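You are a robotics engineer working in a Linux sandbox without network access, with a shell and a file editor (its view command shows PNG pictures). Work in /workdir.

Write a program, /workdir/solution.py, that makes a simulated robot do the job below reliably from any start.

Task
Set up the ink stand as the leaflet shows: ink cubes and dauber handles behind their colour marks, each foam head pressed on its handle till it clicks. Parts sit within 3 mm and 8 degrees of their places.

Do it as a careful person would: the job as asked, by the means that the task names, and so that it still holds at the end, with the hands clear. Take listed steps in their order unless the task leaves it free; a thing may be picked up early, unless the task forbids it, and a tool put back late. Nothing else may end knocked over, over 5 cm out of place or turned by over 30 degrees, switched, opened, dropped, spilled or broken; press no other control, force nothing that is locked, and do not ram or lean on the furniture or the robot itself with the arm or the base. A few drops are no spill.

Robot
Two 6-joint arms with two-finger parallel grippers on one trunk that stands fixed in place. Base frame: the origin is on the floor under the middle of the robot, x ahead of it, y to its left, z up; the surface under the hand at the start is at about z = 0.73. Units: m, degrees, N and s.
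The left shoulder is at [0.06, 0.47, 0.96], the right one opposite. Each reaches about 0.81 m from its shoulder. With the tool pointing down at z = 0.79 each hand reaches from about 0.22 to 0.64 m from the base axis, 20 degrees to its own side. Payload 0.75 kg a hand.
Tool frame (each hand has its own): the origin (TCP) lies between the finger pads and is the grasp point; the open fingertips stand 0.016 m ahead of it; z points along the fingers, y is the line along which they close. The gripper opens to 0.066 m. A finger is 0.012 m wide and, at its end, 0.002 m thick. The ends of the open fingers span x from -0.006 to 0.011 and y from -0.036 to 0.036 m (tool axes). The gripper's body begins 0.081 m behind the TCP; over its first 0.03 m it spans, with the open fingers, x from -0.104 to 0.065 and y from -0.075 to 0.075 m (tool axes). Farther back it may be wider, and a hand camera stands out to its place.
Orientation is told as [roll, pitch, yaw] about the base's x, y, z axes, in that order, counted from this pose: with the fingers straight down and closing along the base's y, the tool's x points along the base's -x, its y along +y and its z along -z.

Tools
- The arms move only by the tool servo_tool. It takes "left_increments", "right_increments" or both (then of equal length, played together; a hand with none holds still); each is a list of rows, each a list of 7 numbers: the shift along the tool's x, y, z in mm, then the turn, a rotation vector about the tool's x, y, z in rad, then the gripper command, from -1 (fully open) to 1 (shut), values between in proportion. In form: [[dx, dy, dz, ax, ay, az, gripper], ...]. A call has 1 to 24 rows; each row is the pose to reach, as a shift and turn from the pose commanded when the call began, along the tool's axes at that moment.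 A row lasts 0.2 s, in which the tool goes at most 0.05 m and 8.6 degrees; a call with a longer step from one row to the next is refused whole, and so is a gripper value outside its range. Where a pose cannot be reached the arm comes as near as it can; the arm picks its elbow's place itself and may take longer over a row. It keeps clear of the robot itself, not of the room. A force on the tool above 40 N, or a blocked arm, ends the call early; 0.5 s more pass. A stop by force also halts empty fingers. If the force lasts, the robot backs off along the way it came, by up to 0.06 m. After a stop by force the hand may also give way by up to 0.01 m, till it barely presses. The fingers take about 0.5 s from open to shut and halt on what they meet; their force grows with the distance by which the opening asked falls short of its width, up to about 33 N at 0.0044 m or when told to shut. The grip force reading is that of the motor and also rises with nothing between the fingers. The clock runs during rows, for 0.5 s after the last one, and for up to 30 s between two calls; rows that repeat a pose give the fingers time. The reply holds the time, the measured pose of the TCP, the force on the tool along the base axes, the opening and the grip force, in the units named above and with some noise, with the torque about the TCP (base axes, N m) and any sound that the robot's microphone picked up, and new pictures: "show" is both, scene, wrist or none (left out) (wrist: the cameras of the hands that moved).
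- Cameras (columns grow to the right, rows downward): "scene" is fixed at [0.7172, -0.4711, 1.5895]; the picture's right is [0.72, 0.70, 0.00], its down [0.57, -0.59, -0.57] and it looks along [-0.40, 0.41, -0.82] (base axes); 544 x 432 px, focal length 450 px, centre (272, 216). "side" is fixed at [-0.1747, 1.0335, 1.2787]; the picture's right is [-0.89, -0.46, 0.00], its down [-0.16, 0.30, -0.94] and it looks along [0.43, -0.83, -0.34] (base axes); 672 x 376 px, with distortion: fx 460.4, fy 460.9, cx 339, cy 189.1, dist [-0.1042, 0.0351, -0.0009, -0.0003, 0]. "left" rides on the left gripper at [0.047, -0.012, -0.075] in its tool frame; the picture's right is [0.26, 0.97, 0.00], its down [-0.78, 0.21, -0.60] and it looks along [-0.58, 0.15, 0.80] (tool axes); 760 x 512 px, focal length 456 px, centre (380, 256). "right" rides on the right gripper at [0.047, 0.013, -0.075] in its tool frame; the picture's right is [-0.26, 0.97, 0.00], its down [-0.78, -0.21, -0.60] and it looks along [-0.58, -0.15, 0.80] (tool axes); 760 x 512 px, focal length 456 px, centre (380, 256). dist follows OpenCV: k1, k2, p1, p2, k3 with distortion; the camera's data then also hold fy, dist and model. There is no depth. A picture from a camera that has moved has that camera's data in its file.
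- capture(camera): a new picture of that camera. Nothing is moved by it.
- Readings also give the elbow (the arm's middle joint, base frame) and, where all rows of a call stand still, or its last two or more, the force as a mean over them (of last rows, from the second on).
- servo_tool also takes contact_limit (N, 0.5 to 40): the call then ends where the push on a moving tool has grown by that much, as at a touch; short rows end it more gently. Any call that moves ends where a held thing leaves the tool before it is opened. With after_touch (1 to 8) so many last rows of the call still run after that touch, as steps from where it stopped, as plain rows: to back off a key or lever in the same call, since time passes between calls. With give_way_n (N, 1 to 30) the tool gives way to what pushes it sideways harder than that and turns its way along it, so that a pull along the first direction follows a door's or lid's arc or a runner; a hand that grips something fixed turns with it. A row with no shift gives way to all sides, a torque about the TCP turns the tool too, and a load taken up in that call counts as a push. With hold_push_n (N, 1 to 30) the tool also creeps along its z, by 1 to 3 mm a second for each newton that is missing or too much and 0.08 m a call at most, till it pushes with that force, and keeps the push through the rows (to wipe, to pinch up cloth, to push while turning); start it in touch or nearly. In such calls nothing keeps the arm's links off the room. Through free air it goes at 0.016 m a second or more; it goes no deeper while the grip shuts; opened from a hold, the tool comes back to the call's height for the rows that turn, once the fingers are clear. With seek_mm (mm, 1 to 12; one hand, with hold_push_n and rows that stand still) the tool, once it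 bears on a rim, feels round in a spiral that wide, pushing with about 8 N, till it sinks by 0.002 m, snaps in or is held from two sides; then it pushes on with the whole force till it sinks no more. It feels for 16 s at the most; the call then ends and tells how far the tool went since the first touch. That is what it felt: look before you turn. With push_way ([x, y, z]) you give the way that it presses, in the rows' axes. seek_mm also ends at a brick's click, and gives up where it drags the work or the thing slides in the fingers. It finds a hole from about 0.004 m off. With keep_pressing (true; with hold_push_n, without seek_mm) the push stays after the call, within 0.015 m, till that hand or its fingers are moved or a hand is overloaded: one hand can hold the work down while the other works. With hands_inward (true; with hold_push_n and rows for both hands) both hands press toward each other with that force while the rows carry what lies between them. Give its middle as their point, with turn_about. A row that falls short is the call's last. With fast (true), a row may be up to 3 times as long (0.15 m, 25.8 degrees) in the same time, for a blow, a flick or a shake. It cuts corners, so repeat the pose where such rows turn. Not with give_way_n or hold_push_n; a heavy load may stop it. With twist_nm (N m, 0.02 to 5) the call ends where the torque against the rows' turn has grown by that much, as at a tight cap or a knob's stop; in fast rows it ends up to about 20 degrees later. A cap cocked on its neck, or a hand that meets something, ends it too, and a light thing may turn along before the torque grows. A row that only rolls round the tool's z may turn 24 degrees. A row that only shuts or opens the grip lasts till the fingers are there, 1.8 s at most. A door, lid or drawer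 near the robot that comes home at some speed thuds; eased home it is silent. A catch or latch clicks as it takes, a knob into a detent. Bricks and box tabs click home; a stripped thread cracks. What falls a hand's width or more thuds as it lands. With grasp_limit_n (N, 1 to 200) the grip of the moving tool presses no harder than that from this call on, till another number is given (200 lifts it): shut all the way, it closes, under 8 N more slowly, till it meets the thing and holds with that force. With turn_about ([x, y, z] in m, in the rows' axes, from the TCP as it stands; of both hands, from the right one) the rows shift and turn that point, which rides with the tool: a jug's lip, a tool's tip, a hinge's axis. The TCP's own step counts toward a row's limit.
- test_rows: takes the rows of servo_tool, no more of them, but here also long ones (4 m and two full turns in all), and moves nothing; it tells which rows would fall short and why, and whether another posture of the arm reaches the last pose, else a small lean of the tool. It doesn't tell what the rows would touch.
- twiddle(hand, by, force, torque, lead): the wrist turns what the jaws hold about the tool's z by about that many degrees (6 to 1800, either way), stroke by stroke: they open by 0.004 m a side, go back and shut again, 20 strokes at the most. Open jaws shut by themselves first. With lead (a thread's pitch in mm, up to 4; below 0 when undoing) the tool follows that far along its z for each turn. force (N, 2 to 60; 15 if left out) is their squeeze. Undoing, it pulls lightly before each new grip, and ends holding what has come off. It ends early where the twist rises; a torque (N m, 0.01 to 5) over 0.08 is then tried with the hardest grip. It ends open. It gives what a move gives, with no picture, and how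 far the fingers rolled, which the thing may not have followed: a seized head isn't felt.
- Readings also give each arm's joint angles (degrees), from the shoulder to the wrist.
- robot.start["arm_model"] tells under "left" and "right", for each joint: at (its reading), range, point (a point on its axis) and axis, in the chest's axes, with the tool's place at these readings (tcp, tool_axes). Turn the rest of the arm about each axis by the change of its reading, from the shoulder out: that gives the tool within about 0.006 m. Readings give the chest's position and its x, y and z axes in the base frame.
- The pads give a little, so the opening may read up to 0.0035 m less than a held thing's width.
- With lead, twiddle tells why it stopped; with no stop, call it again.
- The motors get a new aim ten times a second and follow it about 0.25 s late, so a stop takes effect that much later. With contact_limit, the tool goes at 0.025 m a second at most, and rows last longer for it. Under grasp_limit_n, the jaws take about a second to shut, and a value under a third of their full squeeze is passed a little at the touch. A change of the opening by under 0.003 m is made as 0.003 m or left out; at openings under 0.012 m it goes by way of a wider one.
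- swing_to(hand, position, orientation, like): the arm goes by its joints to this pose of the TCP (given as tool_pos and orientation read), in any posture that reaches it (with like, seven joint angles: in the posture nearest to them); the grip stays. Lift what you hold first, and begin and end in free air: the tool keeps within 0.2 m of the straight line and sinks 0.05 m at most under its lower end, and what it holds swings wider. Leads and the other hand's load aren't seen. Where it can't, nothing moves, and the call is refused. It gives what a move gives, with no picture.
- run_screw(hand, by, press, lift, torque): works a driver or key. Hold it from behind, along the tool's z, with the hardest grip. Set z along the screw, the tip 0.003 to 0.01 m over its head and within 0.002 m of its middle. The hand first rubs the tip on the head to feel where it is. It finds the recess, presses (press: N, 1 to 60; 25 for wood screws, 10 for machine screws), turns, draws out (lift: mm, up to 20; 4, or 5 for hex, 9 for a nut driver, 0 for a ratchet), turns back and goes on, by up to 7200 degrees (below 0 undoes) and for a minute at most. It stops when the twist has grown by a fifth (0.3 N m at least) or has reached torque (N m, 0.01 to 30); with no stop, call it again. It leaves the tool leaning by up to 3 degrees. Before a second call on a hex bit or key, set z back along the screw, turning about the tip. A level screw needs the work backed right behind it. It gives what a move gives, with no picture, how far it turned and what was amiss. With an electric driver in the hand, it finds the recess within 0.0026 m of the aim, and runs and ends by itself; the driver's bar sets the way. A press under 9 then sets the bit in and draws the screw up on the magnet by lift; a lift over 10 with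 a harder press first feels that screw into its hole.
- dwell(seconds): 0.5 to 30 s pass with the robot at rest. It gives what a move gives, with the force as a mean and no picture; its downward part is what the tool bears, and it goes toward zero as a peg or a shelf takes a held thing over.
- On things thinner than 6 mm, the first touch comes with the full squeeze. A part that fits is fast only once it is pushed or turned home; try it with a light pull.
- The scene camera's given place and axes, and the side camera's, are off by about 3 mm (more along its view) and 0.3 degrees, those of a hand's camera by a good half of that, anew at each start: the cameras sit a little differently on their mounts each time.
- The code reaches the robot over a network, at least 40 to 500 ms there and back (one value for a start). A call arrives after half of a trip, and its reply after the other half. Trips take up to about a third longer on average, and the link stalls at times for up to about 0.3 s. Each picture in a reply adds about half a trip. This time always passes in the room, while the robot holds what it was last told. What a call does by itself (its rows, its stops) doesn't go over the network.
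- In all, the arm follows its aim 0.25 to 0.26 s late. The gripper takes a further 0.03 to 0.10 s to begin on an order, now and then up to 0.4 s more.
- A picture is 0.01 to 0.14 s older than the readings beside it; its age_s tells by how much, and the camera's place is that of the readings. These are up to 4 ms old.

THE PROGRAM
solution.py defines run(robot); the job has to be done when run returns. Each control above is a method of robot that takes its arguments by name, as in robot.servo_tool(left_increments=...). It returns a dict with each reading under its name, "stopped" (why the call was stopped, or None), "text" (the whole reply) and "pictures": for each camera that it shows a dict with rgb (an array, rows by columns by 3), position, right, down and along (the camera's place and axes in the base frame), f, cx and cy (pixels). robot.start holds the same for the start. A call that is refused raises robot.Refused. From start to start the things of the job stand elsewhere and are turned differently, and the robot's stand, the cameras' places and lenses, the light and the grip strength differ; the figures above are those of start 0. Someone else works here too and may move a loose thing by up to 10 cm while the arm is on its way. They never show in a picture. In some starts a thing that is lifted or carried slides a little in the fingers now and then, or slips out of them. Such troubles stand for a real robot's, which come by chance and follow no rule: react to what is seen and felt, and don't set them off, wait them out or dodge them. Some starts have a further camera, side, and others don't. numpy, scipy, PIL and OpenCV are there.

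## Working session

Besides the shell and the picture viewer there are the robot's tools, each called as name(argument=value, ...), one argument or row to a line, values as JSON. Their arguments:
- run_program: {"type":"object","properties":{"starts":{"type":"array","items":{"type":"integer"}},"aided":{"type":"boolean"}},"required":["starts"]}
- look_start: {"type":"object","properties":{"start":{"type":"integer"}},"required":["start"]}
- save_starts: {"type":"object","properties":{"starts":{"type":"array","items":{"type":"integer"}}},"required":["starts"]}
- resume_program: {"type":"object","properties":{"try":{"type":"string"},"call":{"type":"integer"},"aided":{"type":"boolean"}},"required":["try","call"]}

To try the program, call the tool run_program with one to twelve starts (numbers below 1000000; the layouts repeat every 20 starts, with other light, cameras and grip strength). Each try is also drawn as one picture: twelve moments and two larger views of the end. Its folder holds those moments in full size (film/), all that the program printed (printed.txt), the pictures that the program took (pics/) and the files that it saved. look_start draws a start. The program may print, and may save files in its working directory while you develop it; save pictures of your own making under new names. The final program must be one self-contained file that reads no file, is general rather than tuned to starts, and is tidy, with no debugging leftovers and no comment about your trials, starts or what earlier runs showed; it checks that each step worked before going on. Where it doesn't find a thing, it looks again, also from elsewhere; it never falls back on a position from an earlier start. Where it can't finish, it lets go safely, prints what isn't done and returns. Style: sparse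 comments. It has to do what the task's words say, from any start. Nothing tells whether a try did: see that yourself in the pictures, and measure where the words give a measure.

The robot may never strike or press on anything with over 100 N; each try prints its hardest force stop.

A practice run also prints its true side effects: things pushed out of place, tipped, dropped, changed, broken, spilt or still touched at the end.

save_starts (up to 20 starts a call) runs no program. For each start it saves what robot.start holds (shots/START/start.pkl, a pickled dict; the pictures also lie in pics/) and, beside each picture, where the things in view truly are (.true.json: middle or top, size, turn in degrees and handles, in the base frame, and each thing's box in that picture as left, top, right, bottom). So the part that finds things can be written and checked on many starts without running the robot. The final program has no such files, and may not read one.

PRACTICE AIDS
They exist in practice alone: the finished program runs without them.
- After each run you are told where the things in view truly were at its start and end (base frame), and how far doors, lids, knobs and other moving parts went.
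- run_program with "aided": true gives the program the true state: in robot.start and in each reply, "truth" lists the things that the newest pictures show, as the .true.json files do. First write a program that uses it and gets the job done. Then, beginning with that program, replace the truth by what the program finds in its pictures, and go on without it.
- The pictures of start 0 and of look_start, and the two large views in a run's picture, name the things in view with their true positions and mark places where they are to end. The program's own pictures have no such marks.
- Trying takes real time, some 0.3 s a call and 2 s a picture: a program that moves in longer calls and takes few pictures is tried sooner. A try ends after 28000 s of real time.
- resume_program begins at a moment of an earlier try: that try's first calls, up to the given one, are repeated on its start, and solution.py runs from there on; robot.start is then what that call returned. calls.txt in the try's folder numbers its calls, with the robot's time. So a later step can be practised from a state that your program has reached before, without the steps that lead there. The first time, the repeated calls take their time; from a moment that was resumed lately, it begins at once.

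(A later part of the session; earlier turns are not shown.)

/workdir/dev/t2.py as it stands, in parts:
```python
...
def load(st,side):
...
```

View /workdir/v/b.png

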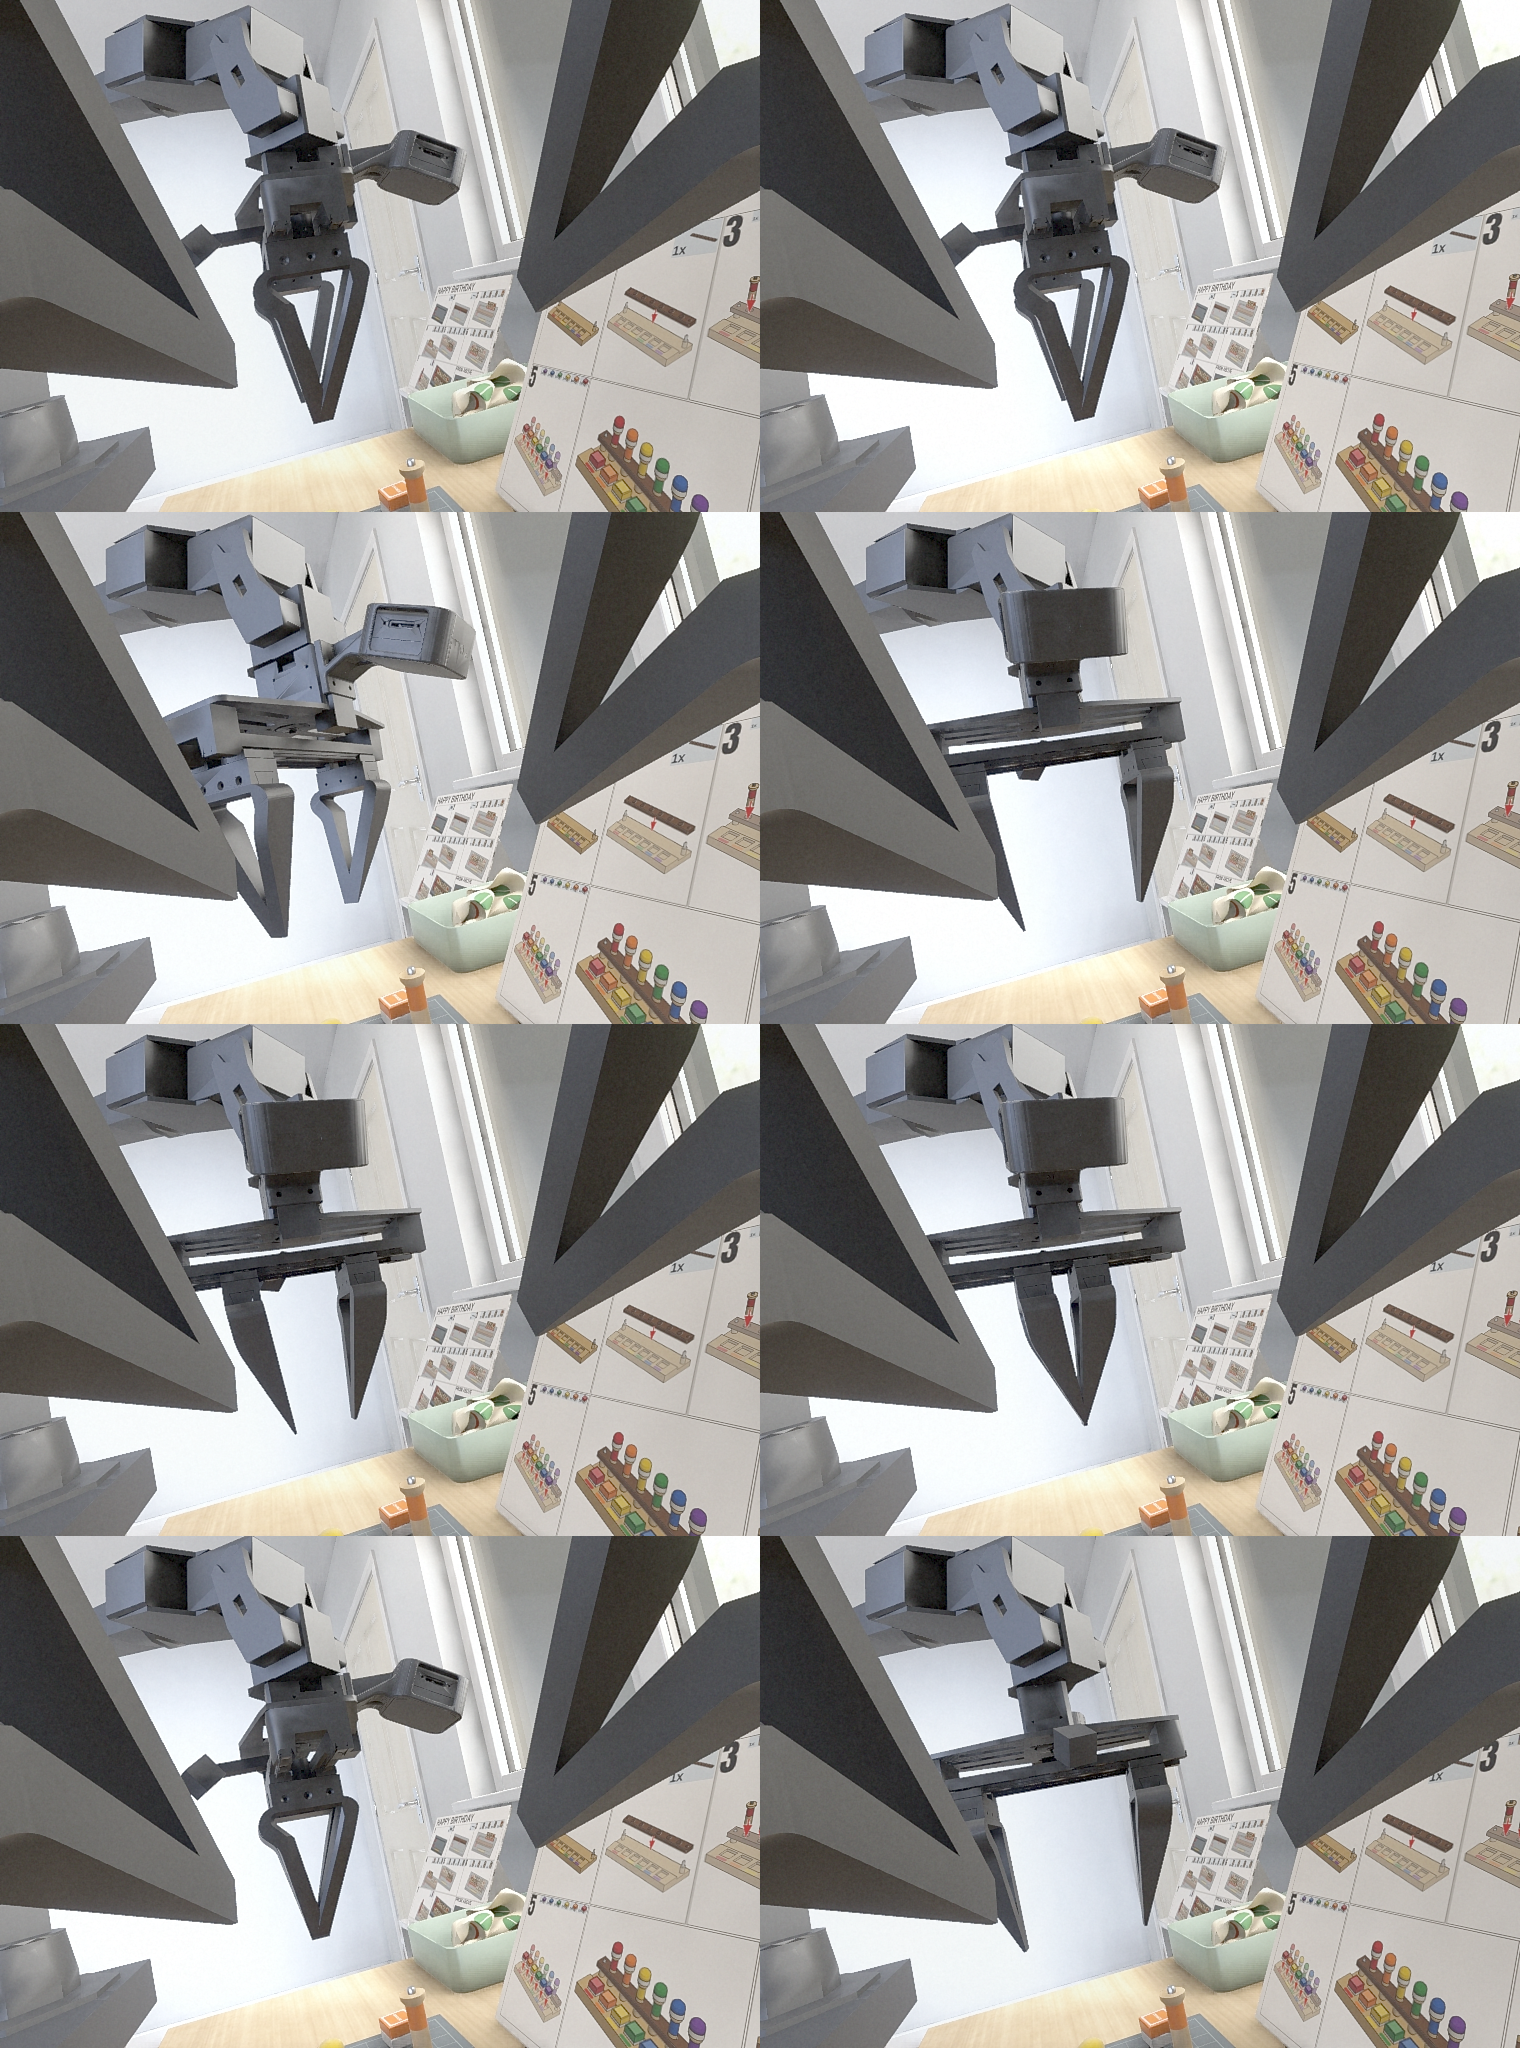

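```bash
cd /workdir && ls -la . src dev runs && cat src/a_core.py
```

```text
.:
total 44
drwxr-xr-x  9 agent agent 4096 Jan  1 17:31 .
drwxr-xr-x 22 root  root  4096 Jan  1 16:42 ..
drwxr-xr-x  2 agent agent 4096 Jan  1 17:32 dev
drwxr-xr-x  2 agent agent 4096 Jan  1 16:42 pics
drwxr-xr-x  7 agent agent 4096 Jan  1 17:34 runs
drwxr-xr-x 22 agent agent 4096 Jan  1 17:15 shots
-rw-r--r--  1 agent agent 4791 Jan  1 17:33 solution.py
drwxr-xr-x  2 agent agent 4096 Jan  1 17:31 src
drwxr-xr-x  3 agent agent 4096 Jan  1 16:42 start0
drwxr-xr-x  2 agent agent 4096 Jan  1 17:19 v

dev:
total 206984
drwxr-xr-x 2 agent agent     4096 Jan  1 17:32 .
drwxr-xr-x 9 agent agent     4096 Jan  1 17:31 ..
-rw-r--r-- 1 agent agent     3177 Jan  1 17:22 base.py
-rw-r--r-- 1 agent agent 54420933 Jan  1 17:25 fit6.pkl
-rw-r--r-- 1 agent agent 54687262 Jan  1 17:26 fit8.pkl
-rw-r--r-- 1 agent agent     1146 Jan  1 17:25 g1.py
-rw-r--r-- 1 agent agent     3905 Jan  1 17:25 g2.py
-rw-r--r-- 1 agent agent     2502 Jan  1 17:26 g3.py
-rw-r--r-- 1 agent agent     1149 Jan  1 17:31 t1.py
-rw-r--r-- 1 agent agent     1137 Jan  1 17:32 t2.py
-rw-r--r-- 1 agent agent     1428 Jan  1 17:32 t3.py
-rw-r--r-- 1 agent agent 51398326 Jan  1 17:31 views6.pkl
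-rw-r--r-- 1 agent agent 51398326 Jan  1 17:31 views8.pkl

runs:
total 28
drwxr-xr-x 7 agent agent 4096 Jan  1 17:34 .
drwxr-xr-x 9 agent agent 4096 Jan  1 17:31 ..
drwxr-xr-x 3 agent agent 4096 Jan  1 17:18 002_start3
drwxr-xr-x 4 agent agent 4096 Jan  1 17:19 003_start0
drwxr-xr-x 4 agent agent 4096 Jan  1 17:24 004_start6
drwxr-xr-x 4 agent agent 4096 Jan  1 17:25 004_start8
drwxr-xr-x 4 agent agent 4096 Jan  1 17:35 005_start2

src:
total 20
drwxr-xr-x 2 agent agent  4096 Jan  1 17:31 .
drwxr-xr-x 9 agent agent  4096 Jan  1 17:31 ..
-rw-r--r-- 1 agent agent 12176 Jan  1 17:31 a_core.py
import cv2
import numpy as np
from numpy.linalg import norm
from scipy import ndimage
from scipy.spatial.transform import Rotation

DEG = np.pi / 180
EX, EY, EZ = np.eye(3)
DOWN = np.diag([-1.0, 1.0, -1.0])
JOINTS = [0, 1, 3, 4, 5, 6]
GRID = 0.02
MAT_Z = 0.739


# ---------------------------------------------------------------- geometry

def rot(w):
    return cv2.Rodrigues(np.asarray(w, float))[0]


def log(R):
    return Rotation.from_matrix(R).as_rotvec()


def unit(v):
    return v / np.maximum(norm(v, axis=-1, keepdims=True), 1e-12)


def pose(p=(0, 0, 0), R=np.eye(3)):
    T = np.eye(4)
    T[:3, :3], T[:3, 3] = R, p
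    return T


def flat_pose(x, y, z=0.0, yaw=0.0):
    return pose((x, y, z), rot(EZ * yaw))


def inv(T):
    return pose(-T[:3, :3].T @ T[:3, 3], T[:3, :3].T)


def apply(T, P):
    return np.asarray(P) @ T[:3, :3].T + T[:3, 3]


def shifted(T, d):
    return pose(T[:3, 3] + d, T[:3, :3])


def nudged(T, x):
    return pose(T[:3, 3] + x[:3], rot(x[3:]) @ T[:3, :3])


def diff(A, B):
    return np.r_[A[:3, 3] - B[:3, 3], log(A[:3, :3] @ B[:3, :3].T)]


def yaw_of(T):
    return np.arctan2(T[1, 0], T[0, 0])


def wrap(a, period=2 * np.pi):
    return (a + period / 2) % period - period / 2


def angle(a, b):
    return np.arccos(np.clip(unit(a) @ unit(b), -1, 1))


def turn_onto(a, b):
    return rot(unit(np.cross(a, b)) * angle(a, b))


def robust(e, scale):
    return 1 / (1 + (e / scale) ** 2) ** 2


class Chain:
    def __init__(self, start, side):
        model = start['arm_model'][side]
        chest = np.array([0, 0, start['chest position'][2]])
        self.at = np.radians(model['at'])[JOINTS]
        self.limits = np.radians(model['range'])[JOINTS]
        self.points = np.array(model['point'])[JOINTS] + chest
        self.axes = unit(np.array(model['axis'])[JOINTS])
        axes = Rotation.from_matrix(np.array(model['tool_axes']).T).as_matrix()
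        self.tool = pose(np.array(model['tcp']) + chest, axes)
        self.shoulder = self.points[1]
        self.hand_length = norm(self.tool[:3, 3] - self.points[4])

    def frames(self, q):
        R, t, axes, points = np.eye(3), np.zeros(3), np.empty((6, 3)), np.empty((6, 3))
        for i in range(6):
            axes[i], points[i] = R @ self.axes[i], R @ self.points[i] + t
            R = R @ rot(self.axes[i] * (q[i] - self.at[i]))
            t = points[i] - R @ self.points[i]
        return pose(t, R) @ self.tool, axes, points

    def fk(self, q):
        return self.frames(q)[0]

    def jacobian(self, q):
        T, axes, points = self.frames(q)
        return T, np.vstack([np.cross(axes, T[:3, 3] - points).T, axes.T])

    def ik(self, T, q):
        q = np.array(q, float)
        for _ in range(50):
            now, J = self.jacobian(q)
            e = diff(T, now)
            if np.abs(e).max() < 2e-6:
                return q
            step = np.linalg.solve(J.T @ J + 1e-6 * np.eye(6), J.T @ e)
            q += step * min(1, 0.35 / np.abs(step).max())
        return None


# ---------------------------------------------------------------- pictures

def camera_pose(pic):
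    axes = np.array([pic['right'], pic['down'], pic['along']]).T
    return pose(pic['position'], Rotation.from_matrix(axes).as_matrix())


class View:
    """A picture with the pose T of its camera in the mat's frame (z = 0 on the mat)."""

    def __init__(self, pic, T):
        self.rgb, self.T = np.ascontiguousarray(pic['rgb']), T
        self.f, self.centre = pic['f'], np.array([pic['cx'], pic['cy']]) - 0.5
        self.image = cv2.GaussianBlur(self.rgb.astype('f4'), (0, 0), 0.8)
        self.hidden = np.zeros(self.rgb.shape[:2], bool)

    @property
    def eye(self):
        return self.T[:3, 3]

    def local_rays(self, uv):
        return np.c_[(np.atleast_2d(uv) - self.centre) / self.f, np.ones(len(np.atleast_2d(uv)))]

    def project(self, P):
        C = (np.asarray(P) - self.eye) @ self.T[:3, :3]
        return C[..., :2] / np.maximum(C[..., 2:], 1e-3) * self.f + self.centre

    def on_plane(self, uv, z):
        d = self.local_rays(uv) @ self.T[:3, :3].T
        return self.eye + d * (z - self.eye[2]) / np.minimum(d[:, 2:], -1e-3)

    def sample(self, uv, image=None):
        image = self.image if image is None else image
        uv = np.asarray(uv, 'f4')
        flat = uv.reshape(-1, 1, 2) if uv.ndim < 3 else uv
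        out = cv2.remap(image, flat, None, cv2.INTER_LINEAR, borderMode=cv2.BORDER_REPLICATE)
        return out.reshape(uv.shape[:-1] + image.shape[2:])

    def sees(self, uv, margin=4):
        h, w = self.hidden.shape
        u, v = uv[..., 0], uv[..., 1]
        inside = (u > margin) & (u < w - 1 - margin) & (v > margin) & (v < h - 1 - margin)
        return inside & ~self.hidden[np.clip(v + 0.5, 0, h - 1).astype(int),
                                     np.clip(u + 0.5, 0, w - 1).astype(int)]


def grid_ridges(view):
    """Points and normals of the thin bright lines on the grey mat."""
    G = cv2.GaussianBlur(np.log(view.rgb.astype('f4').mean(2) + 10), (0, 0), 1.2)
    gx, gy = (cv2.Sobel(G, cv2.CV_32F, *o) / 8 for o in ((1, 0), (0, 1)))
    xx, xy, yy = (cv2.Sobel(G, cv2.CV_32F, *o) / 4 for o in ((2, 0), (1, 1), (0, 2)))
    low = (xx + yy) / 2 - np.hypot((xx - yy) / 2, xy)
    w = np.maximum(-low, 0) * (xx + yy < 0)
    th = np.arctan2(cv2.GaussianBlur(-2 * xy * w, (0, 0), 2.5),
                    cv2.GaussianBlur((yy - xx) * w, (0, 0), 2.5)) / 2
    nx, ny = np.cos(th), np.sin(th)
    bend = xx * nx * nx + 2 * xy * nx * ny + yy * ny * ny
    t = -(gx * nx + gy * ny) / np.minimum(bend, -1e-6)
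    r, g, b = cv2.split(cv2.medianBlur(view.rgb, 7).astype('f4'))
    grey = (r < 1.3 * b) & (r > 0.62 * b) & (np.abs(2 * g / (r + b + 1) - 1) < 0.12) & (g > 35) & (g < 225)
    ok = cv2.erode((grey & ~view.hidden).astype('u1'), np.ones((5, 5), 'u1'), borderValue=0) > 0
    ok &= (bend < -0.005) & (bend < 0.8 * low) & (np.abs(t * nx) < 0.55) & (np.abs(t * ny) < 0.55)
    v, u = np.nonzero(ok)
    n = np.c_[nx[ok], ny[ok]]
    uv = np.c_[u, v] + t[ok][:, None] * n
    if len(uv) == 0:
        return uv, n
    keep = np.linspace(0, len(uv) - 1, min(len(uv), 30000)).astype(int)
    uv, n = uv[keep], n[keep]
    before, at, after = (view.sample(uv + k * n, G) for k in (-4, 0, 4))
    lo, hi = at - np.maximum(before, after), at - np.minimum(before, after)
    keep = (lo > 0.018) & (lo > 0.4 * hi)
    return uv[keep], n[keep]


def line_planes(view, uv, n):
    return unit(np.cross(view.local_rays(uv), np.c_[-n[:, 1], n[:, 0], np.zeros(len(n))]))


def refine_on_grid(view, uv, n, T, prior, info, scales):
    """Camera pose that puts the ridge points on grid lines: (pose, information, share, count)."""
    rays, planes = view.local_rays(uv), line_planes(view, uv, n)
    M = planes @ T[:3, :3].T
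    across = (np.abs(M[:, 1]) >= np.abs(M[:, 0])).astype(int)
    keep = (np.abs(M[:, :2]).min(1) < 0.09) & ((rays @ T[2, :3]) < -0.3)
    rays, across = rays[keep], across[keep]
    if len(rays) < 60:
        return None
    i, E = np.arange(len(rays)), np.eye(3)[across]
    for scale in scales:
        d = rays @ T[:3, :3].T
        s = (d[:, :2] / -d[:, 2:])[i, across]
        slope = (E + s[:, None] * EZ) / -d[:, 2:]
        pixel = T[2, 3] * norm((slope @ T[:3, :3])[:, :2], axis=1) / view.f
        e = wrap(T[:2, 3][across] + T[2, 3] * s, GRID) / pixel
        J = np.c_[E + s[:, None] * EZ, T[2, 3] * np.cross(d, slope)] / pixel[:, None]
        Jw = J * robust(e, scale)[:, None] * 0.5
        T = nudged(T, np.linalg.solve(Jw.T @ J + info, info @ diff(prior, T) - Jw.T @ e))
    return T, Jw.T @ J, np.mean(np.abs(e) < 1), np.sum(np.abs(e) < 1)


def search_grid(view, uv, n, T):
    """Lock onto the grid from a pose that may be off by several degrees."""
    if len(uv) < 400:
        return None
    planes, R = line_planes(view, uv, n), T[:3, :3]
    line = np.cross(planes @ R.T, EZ)
    R = rot(-EZ * np.angle(np.exp(4j * np.arctan2(line[:, 1], line[:, 0])).sum()) / 4) @ R
    for scale in (0.15, 0.1, 0.07, 0.05, 0.035, 0.035, 0.025, 0.025):
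        M = planes @ R.T
        E = np.eye(3)[(np.abs(M[:, 1]) < np.abs(M[:, 0])).astype(int)]
        e, J = (M * E).sum(1), np.cross(M, E)
        Jw = J * robust(e, scale)[:, None]
        R = rot(-np.linalg.solve(Jw.T @ J + 0.1 * np.eye(3), Jw.T @ e)) @ R
    keep = np.nonzero((np.abs(e) < 0.08) & (view.local_rays(uv) @ R[2] < -0.3))[0]
    if len(keep) < 300:
        return None
    keep = keep[np.linspace(0, len(keep) - 1, 700).astype(int)]
    rays, across = view.local_rays(uv[keep]), E[keep, 0].astype(int)
    heights = T[2, 3] + np.arange(-0.024, 0.025, 0.002)
    best = (0, None)
    for a in np.arange(-3, 3.1, 0.5) * DEG:
        for b in np.arange(-3, 3.1, 0.5) * DEG:
            Q = rot((a, b, 0)) @ R
            d = rays @ Q.T
            s = (d[:, :2] / -d[:, 2:])[np.arange(len(d)), across]
            sums = np.exp(2j * np.pi / GRID * heights[:, None] * s) @ np.eye(2)[across]
            k = np.abs(sums).sum(1).argmax()
            if np.abs(sums[k]).sum() > best[0]:
                xy = T[:2, 3] + wrap(-np.angle(sums[k]) / (2 * np.pi) * GRID - T[:2, 3], GRID)
                best = np.abs(sums[k]).sum(), pose((*xy, heights[k]), Q)
    return refine_on_grid(view, uv, n, best[1], best[1], np.eye(6), (3, 2, 1.5, 1, 0.7, 0.5, 0.5))


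class Calibration:
    """True tool and camera poses in the mat's frame from the joint readings.

    x: joint offsets (6), shift and turn of the arm's foot (6), of the camera's mount (6)."""
    PRIOR = np.r_[np.array([0.01, 0.7, 0.7, 4, 2.5, 4]) * DEG, 0.05, 0.05, 0.008, 0.3 * DEG, 0.3 * DEG,
                  10 * DEG, [0.002] * 3, [0.2 * DEG] * 3]
    PLAY = np.diag(np.r_[[0.0007] * 3, [0.17 * DEG] * 3] ** 2)

    def __init__(self, chain, mount):
        self.chain, self.nominal_mount = chain, mount
        self.x, self.P = np.zeros(18), np.diag(self.PRIOR ** 2)
        self.count = 0

    def foot(self, x=None):
        x = self.x if x is None else x
        return pose(x[6:9] + self.chain.shoulder - EZ * MAT_Z, rot(x[9:12])) @ pose(-self.chain.shoulder)

    def mount(self, x=None):
        return nudged(self.nominal_mount, (self.x if x is None else x)[12:])

    def tool(self, q, x=None):
        x = self.x if x is None else x
        return self.foot(x) @ self.chain.fk(q + x[:6])

    def joints(self, T, near):
        q = self.chain.ik(inv(self.foot()) @ T, near + self.x[:6])
        return None if q is None else q - self.x[:6]

    def camera(self, q, x=None):
        x = self.x if x is None else x
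        T = self.tool(q, x) @ self.mount(x)
        return T, np.array([diff(self.tool(q, y) @ self.mount(y), T) for y in x + 1e-5 * np.eye(18)]).T / 1e-5

    def learn(self, q, seen, info):
        x, noise = self.x, self.PLAY + np.linalg.inv(info + np.eye(6))
        for _ in range(3 if self.count < 6 else 1):
            T, H = self.camera(q, x)
            K = self.P @ H.T @ np.linalg.inv(H @ self.P @ H.T + noise)
            x = self.x + K @ (diff(seen, T) + H @ (x - self.x))
        self.x, self.P = x, self.P - K @ H @ self.P
        self.count += 1

    def locate(self, view, q):
        """Set the view's pose and its uncertainty from the readings and the mat's grid."""
        T, H = self.camera(q)
        spread = H @ self.P @ H.T + self.PLAY
        info = np.linalg.inv(spread)
        view.T, view.info, view.locked = T, info, False
        uv, n = grid_ridges(view)
        fit = None
        if self.count >= 2 and len(uv):
            fit = refine_on_grid(view, uv, n, T, T, info, (8, 6, 4, 3, 2, 1.5, 1, 0.7, 0.5, 0.5))
        if (fit is None or fit[2] < 0.8) and self.count < 8:
            fit = search_grid(view, uv, n, T)
        if fit is None or fit[2] < 0.7 or fit[3] < 150:
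            return
        options = [shifted(fit[0], (i * GRID, j * GRID, 0)) for i in (-1, 0, 1) for j in (-1, 0, 1)]
        misfits = [diff(o, T) @ info @ diff(o, T) for o in options]
        if min(misfits) < 150:
            view.T, view.info, view.locked = options[np.argmin(misfits)], info + fit[1], True
            if fit[3] > 600 and min(misfits) < 60:
                self.learn(q, view.T, fit[1])
```

```bash
cd /workdir && cat dev/base.py && cat dev/t1.py && cat dev/t2.py && cat shots/0/pics/000_scene.true.json | head -60
```

```text
import numpy as np, pickle, time
from scipy.spatial.transform import Rotation as Rot
np.set_printoptions(precision=4, suppress=True, linewidth=200)
R0 = np.diag([-1.0, 1.0, -1.0])
def rpy2R(o): return Rot.from_euler('xyz', o, degrees=True).as_matrix() @ R0
def R2rpy(R): return Rot.from_matrix(R @ R0).as_euler('xyz', degrees=True)
def rv(w): return Rot.from_rotvec(w).as_matrix()
def lg(R): return Rot.from_matrix(R).as_rotvec()
J6 = [0, 1, 3, 4, 5, 6]
class Kin:
    def __init__(s, start, side):
        m = start['arm_model'][side]
        s.at = np.radians(m['at'])[J6]
        s.pt = np.array(m['point'])[J6] + [0, 0, 0.96]
        s.ax = np.array(m['axis'])[J6]; s.ax /= np.linalg.norm(s.ax, axis=1)[:, None]
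        s.tcp = np.array(m['tcp']) + [0, 0, 0.96]
        s.R = Rot.from_matrix(np.array(m['tool_axes']).T).as_matrix()
    def fk(s, q):
        R, t = np.eye(3), np.zeros(3); A = []; P = []
        for i in range(6):
            A.append(R @ s.ax[i]); P.append(R @ s.pt[i] + t)
            Ri = rv(s.ax[i] * (q[i] - s.at[i]))
            t = t + R @ (s.pt[i] - Ri @ s.pt[i]); R = R @ Ri
        p = R @ s.tcp + t; A = np.array(A); P = np.array(P)
        return p, R @ s.R, np.vstack([np.cross(A, p - P).T, A.T])
    def ik(s, p, R, q):
        q = np.array(q, float)
        for _ in range(60):
            p0, R0_, J = s.fk(q)
            e = np.r_[p - p0, lg(R @ R0_.T)]
            if np.abs(e).max() < 1e-7: break
            d = np.linalg.solve(J.T @ J + 1e-7 * np.eye(6), J.T @ e)
            q += d * min(1, 0.3 / np.abs(d).max())
        return q, np.abs(e).max()
LOG = []
class Arm:
    def __init__(s, robot, side):
        s.r, s.side = robot, side
        s.last = robot.start
        s.kin = Kin(robot.start, side)
        s.cp = np.array(robot.start[side + '_tool_pos'])
        s.cR = rpy2R([0, 0, 0])
        s.g = -1
    def pos(s): return np.array(s.last[s.side + '_tool_pos'])
    def R(s): return rpy2R(s.last[s.side + '_orientation'])
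    def q(s): return s.kin.ik(s.pos(), s.R(), np.radians(s.last[s.side + '_joint angles'])[J6])[0]
    def go(s, p=None, rpy=None, g=None, step=0.03, hold=1, R=None, quiet=False, **kw):
        p = s.cp if p is None else np.array(p, float)
        if R is None: R = s.cR if rpy is None else rpy2R(rpy)
        wr = p - 0.2 * R[:, 2] - s.kin.pt[1]
        if np.linalg.norm(wr) > 0.6:
            print('unreachable', p, np.linalg.norm(wr)); return None
        if g is not None: s.g = g
        d = s.cR.T @ (p - s.cp); w = lg(s.cR.T @ R)
        n = int(max(1, np.ceil(np.linalg.norm(d) / step), np.ceil(np.linalg.norm(w) / 0.12)))
        rows = [list(d * 1000 * k / n) + list(w * k / n) + [s.g] for k in range(1, n + 1)]
        rows += [rows[-1]] * hold
        s.last = s.r.servo_tool(**{s.side + '_increments': rows}, **kw)
        s.cp, s.cR = p, R
        L = s.last
        if not quiet: print(s.side, 'cmd', np.round(p, 4), np.round(R2rpy(R), 1), 'got', L[s.side + '_tool_pos'], L[s.side + '_orientation'], 'F', L[s.side + '_ft_force'], 'w', L[s.side + '_width'], L[s.side + '_grip_force'], 't', L['clock'], L['stopped'])
        LOG.append(dict(L, side=s.side, cp=p, cR=R))
        return L
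import pickle,sys,time
exec(open('src/a_core.py').read())
np.set_printoptions(precision=3, suppress=True, linewidth=200)
def tool_read(l,side): return pose(l[side+'_tool_pos'],Rotation.from_euler('xyz',l[side+'_orientation'],degrees=True).as_matrix()@DOWN)
for st in (6,8):
    L=pickle.load(open(f'runs/004_start{st}/log.pkl','rb')); V=[]
    for side in ('left','right'):
        ch=Chain(L[0],side); cal=Calibration(ch,inv(tool_read(L[0],side))@camera_pose(L[0]['pictures'][side]))
        for l in L[1:]:
            if l['side']!=side or not l.get('pictures'): continue
            q=ch.ik(tool_read(l,side),np.radians(l[side+'_joint angles'])[JOINTS])
            v=View(l['pictures'][side],None); T0=cal.camera(q)[0]; t=time.time()
            cal.locate(v,q); v.side=side; v.q=q
            d=diff(v.T,T0)
            print(side,v.locked,cal.count,d[:3]*1e3,d[3:]/DEG,round(time.time()-t,2))
            V.append(dict(pic=l['pictures'][side],T=v.T,side=side,locked=v.locked,q=q,mount=cal.mount()))
        print(cal.x[:6]/DEG,cal.x[6:9]*1e3,cal.x[9:12]/DEG,cal.x[12:15]*1e3,cal.x[15:]/DEG)
    pickle.dump(V,open(f'dev/views{st}.pkl','wb'))
import pickle,sys,time
exec(open('src/a_core.py').read())
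def load(st,side):
    V=[]
    for d in pickle.load(open(f'dev/views{st}.pkl','rb')):
        if d['side']==side:
            v=View(d['pic'],d['T']); V.append(v)
    m=np.max([v.rgb.max(2) for v in V],0); m=np.percentile([v.rgb.astype('f4').mean(2) for v in V],70,axis=0)<75
    m=cv2.dilate(m.astype('u1'),np.ones((7,7),'u1'))>0
    for v in V: v.hidden=m
    return V
def comp(V,x0,x1,y0,y1,z,res):
    X,Y=np.meshgrid(np.arange(x1,x0,-res),np.arange(y1,y0,-res),indexing='ij')
    P=np.stack([X,Y,np.full_like(X,z)],-1); S=[]
    for v in V:
        uv=v.project(P); s=v.sample(uv,v.rgb.astype('f4')); s[~v.sees(uv)]=np.nan; S.append(s)
    return np.nan_to_num(np.nanmean(S,0)).astype('u1')[:,:,::-1]
if __name__=='__main__':
    import warnings; warnings.simplefilter('ignore')
    V=load(8,'left')
    ims=[]
    for z in (0.010,0.012,0.014,0.016,0.018,0.020,0.022,0.024):
        im=comp(V,0.37,0.60,0.03,0.16,z,0.0003).copy(); cv2.putText(im,str(z),(5,25),0,0.8,(0,0,255),2); ims.append(im)
    cv2.imwrite('v/a.png',np.vstack([np.hstack(ims[:4]),np.hstack(ims[4:])]))
{"time_s": 0.0, "things": [{"name": "ink stand base", "centre": [0.48, -0.02, 0.765], "size": [0.32, 0.12, 0.053], "yaw": -90.0, "tilt": 0, "foot_top_z": [0.739, 0.792], "box": [264, 191, 402, 322]}, {"name": "dauber rail", "centre": [0.324, -0.023, 0.745], "size": [0.32, 0.032, 0.012], "yaw": -114.0, "tilt": 0, "foot_top_z": [0.739, 0.751], "box": [214, 186, 347, 241]}, {"name": "ink cube", "centre": [0.329, 0.256, 0.75], "size": [0.032, 0.032, 0.023], "yaw": -83.0, "tilt": 0, "foot_top_z": [0.739, 0.762], "box": [351, 140, 368, 158]}, {"name": "dauber handle", "centre": [0.432, 0.188, 0.775], "size": [0.024, 0.024, 0.072], "yaw": -90.0, "tilt": 0, "foot_top_z": [0.739, 0.81], "box": [371, 167, 385, 191]}, {"name":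 "ink cube", "centre": [0.524, 0.319, 0.75], "size": [0.032, 0.032, 0.023], "yaw": -83.0, "tilt": 0, "foot_top_z": [0.739, 0.762], "box": [432, 167, 449, 186]}, {"name": "dauber handle", "centre": [0.53, 0.256, 0.775], "size": [0.024, 0.024, 0.072], "yaw": -90.0, "tilt": 0, "foot_top_z": [0.739, 0.81], "box": [421, 173, 438, 198]}, {"name": "ink cube", "centre": [0.339, 0.321, 0.75], "size": [0.032, 0.032, 0.023], "yaw": -95.0, "tilt": 0, "foot_top_z": [0.739, 0.762], "box": [368, 129, 387, 146]}, {"name": "dauber handle", "centre": [0.343, 0.189, 0.775], "size": [0.024, 0.024, 0.072], "yaw": -90.0, "tilt": 0, "foot_top_z": [0.739, 0.81], "box": [343, 147, 355, 171]}, {"name": "ink cube", "centre": [0.429, -0.298, 0.75], "size": [0.032, 0.032, 0.023], "yaw": -82.0, "tilt": 0, "foot_top_z": [0.739, 0.762], "box": [213, 311, 236, 336]}, {"name": "dauber handle", "centre": [0.521, -0.362, 0.775], "size": [0.024, 0.024, 0.072], "yaw": -90.0, "tilt": 0, "foot_top_z": [0.739, 0.81], "box": [224, 366, 238, 388]}, {"name": "ink cube", "centre": [0.531, -0.295, 0.75], "size": [0.032, 0.032, 0.023], "yaw": -103.0, "tilt": 0, "foot_top_z": [0.739, 0.762], "box": [251, 346, 274, 372]}, {"name": "dauber handle", "centre": [0.336, -0.292, 0.775], "size": [0.024, 0.024, 0.072], "yaw": -90.0, "tilt": 0, "foot_top_z": [0.739, 0.81], "box": [186, 274, 201, 297]}, {"name": "ink cube", "centre": [0.338, -0.359, 0.75], "size": [0.032, 0.032, 0.023], "yaw": -95.0, "tilt": 0, "foot_top_z": [0.739, 0.762], "box": [159, 302, 183, 327]}, {"name": "dauber handle", "centre": [0.429, -0.359, 0.775], "size": [0.024, 0.024, 0.072], "yaw": -90.0, "tilt": 0, "foot_top_z": [0.739, 0.81], "box": [190, 329, 206, 352]}, {"name": "foam head", "centre": [0.531, 0.187, 0.751], "size": [0.027, 0.027, 0.024], "yaw":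 -90.0, "tilt": 0, "foot_top_z": [0.739, 0.762], "box": [403, 203, 416, 217]}, {"name": "foam head", "centre": [0.424, 0.255, 0.751], "size": [0.027, 0.027, 0.024], "yaw": -90.0, "tilt": 0, "foot_top_z": [0.739, 0.762], "box": [384, 163, 395, 176]}]}
```

View /workdir/start0/pics/000_scene.png

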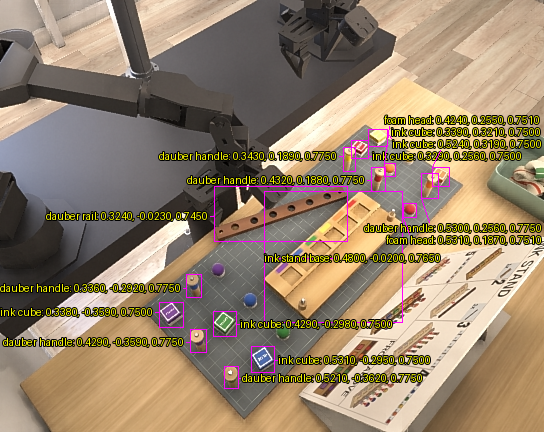

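```bash
cd /workdir && rm -f dev/fit6.pkl dev/fit8.pkl && ls runs/004_start8/pics | head -80 && cat solution.py | tail -40 && python -c "
import pickle,cv2,numpy as np
V=pickle.load(open('dev/views8.pkl','rb'))
ims=[v['pic']['rgb'][:,:,::-1] for v in V]
print(len(ims))
sel=[0,3,6,9,12,15]
cv2.imwrite('v/a.png',np.vstack([np.hstack([ims[i] for i in sel[k:k+2]]) for k in (0,2,4)]))
for i in sel: print(V[i]['T'][:3,3],V[i]['T'][:3,2])
"
```

```text
000_left.json
000_left.png
000_right.json
000_right.png
000_scene.json
000_scene.png
000_side.json
000_side.png
002_left.json
002_left.png
004_left.json
004_left.png
005_left.json
005_left.png
007_left.json
007_left.png
008_left.json
008_left.png
010_left.json
010_left.png
011_left.json
011_left.png
013_left.json
013_left.png
014_left.json
014_left.png
016_left.json
016_left.png
017_left.json
017_left.png
018_left.json
018_left.png
020_left.json
020_left.png
021_left.json
021_left.png
023_left.json
023_left.png
024_left.json
024_left.png
026_left.json
026_left.png
027_left.json
027_left.png
029_left.json
029_left.png
030_left.json
030_left.png
032_left.json
032_left.png
033_left.json
033_left.png
148_right.json
148_right.png
150_right.json
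150_right.png
151_right.json
151_right.png
152_right.json
152_right.png
153_right.json
153_right.png
155_right.json
155_right.png
156_right.json
156_right.png
157_right.json
157_right.png
158_right.json
158_right.png
160_right.json
160_right.png
161_right.json
161_right.png
162_right.json
162_right.png
163_right.json
163_right.png
165_right.json
165_right.png
        if np.linalg.norm(wr) > 0.6:
            print('unreachable', p, np.linalg.norm(wr)); return None
        if g is not None: s.g = g
        d = s.cR.T @ (p - s.cp); w = lg(s.cR.T @ R)
        n = int(max(1, np.ceil(np.linalg.norm(d) / step), np.ceil(np.linalg.norm(w) / 0.12)))
        rows = [list(d * 1000 * k / n) + list(w * k / n) + [s.g] for k in range(1, n + 1)]
        rows += [rows[-1]] * hold
        s.last = s.r.servo_tool(**{s.side + '_increments': rows}, **kw)
        s.cp, s.cR = p, R
        L = s.last
        if not quiet: print(s.side, 'cmd', np.round(p, 4), np.round(R2rpy(R), 1), 'got', L[s.side + '_tool_pos'], L[s.side + '_orientation'], 'F', L[s.side + '_ft_force'], 'w', L[s.side + '_width'], L[s.side + '_grip_force'], 't', L['clock'], L['stopped'])
        LOG.append(dict(L, side=s.side, cp=p, cR=R))
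        return L
def run(robot):
    LOG.append(robot.start)
    L, R = Arm(robot, 'left'), Arm(robot, 'right')
    def show(tag, A):
        q = A.kin.ik(A.cp, A.cR, A.q())[0]
        print(tag, A.last['clock'], np.round((A.pos() - A.cp) * 1e3, 1), np.round(np.degrees(A.q() - q), 2), A.last[A.side + '_joint angles'], A.last[A.side + '_ft_force'], A.last[A.side + '_torque'])
    R.go([0.30, -0.30, 1.0], [0, 0, 0])
    L.go([0.42, 0.15, 0.88], [0, 0, 0]); show('arrive', L)
    for k in range(8):
        L.last = robot.dwell(seconds=0.5 if k < 6 else 3); show('dwell', L)
    for k in range(6):
        L.go(quiet=True, hold=0); show('zero', L)
    for k in range(4):
        L.go(quiet=True, hold=8); show('zero8', L)
    for ax in range(3):
        for d in [1] * 8 + [-1] * 12:
            L.go(L.cp + np.eye(3)[ax] * d * 0.0007, quiet=True, hold=0); show(f'ax{ax} {np.round(L.cp*1e3,1)}', L)
    # views of the gripper
    for A, B, sg in ((L, R, 1), (R, L, -1)):
        for p, o in (([0.36, 0.2, 0.98], [0, 20, 0]), ([0.42, 0.12, 0.9], [0, 0, -30]), ([0.40, 0.22, 0.9], [8, 10, 30]), ([0.40, 0.18, 0.92], [-8, -10, -60])):
            A.go(np.array(p) * [1, sg, 1], np.array(o) * [sg, 1, sg], show='wrist', hold=3)
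        A.go([0.36, 0.25 * sg, 0.95], [0, 0, 0])
    L.go([0.40, 0.10, 0.92], [0, 0, 0])
    R.go([0.40, -0.12, 0.98], [0, -30, 70]); R.go([0.40, -0.08, 0.97], [0, -60, 85], show='wrist', hold=3)
    for yaw, g in ((0, -1), (-45, -1), (-90, -1), (-90, 0), (-90, 1), (0, 1), (80, -1)):
        L.go(rpy=[0, 0, yaw], g=g, hold=4, show='wrist'); R.go(show='wrist')
    pickle.dump(LOG, open('log.pkl', 'wb'))
44
[0.41877556 0.05338648 0.20827351] [ 0.24888233  0.15848284 -0.95547934]
[0.41024162 0.10328996 0.21693367] [ 0.54561067 -0.12454356 -0.82873271]
[0.31319778 0.2200103  0.30304264] [ 0.1633538  -0.10766592 -0.98067507]
[0.31476675 0.23007745 0.24419644] [ 0.38373629  0.23559792 -0.89288301]
[0.50971586 0.22731573 0.21040299] [ 0.00228488  0.33078894 -0.943702  ]
[0.30637467 0.20959545 0.27927543] [ 0.13938405 -0.27557551 -0.95112051]
```

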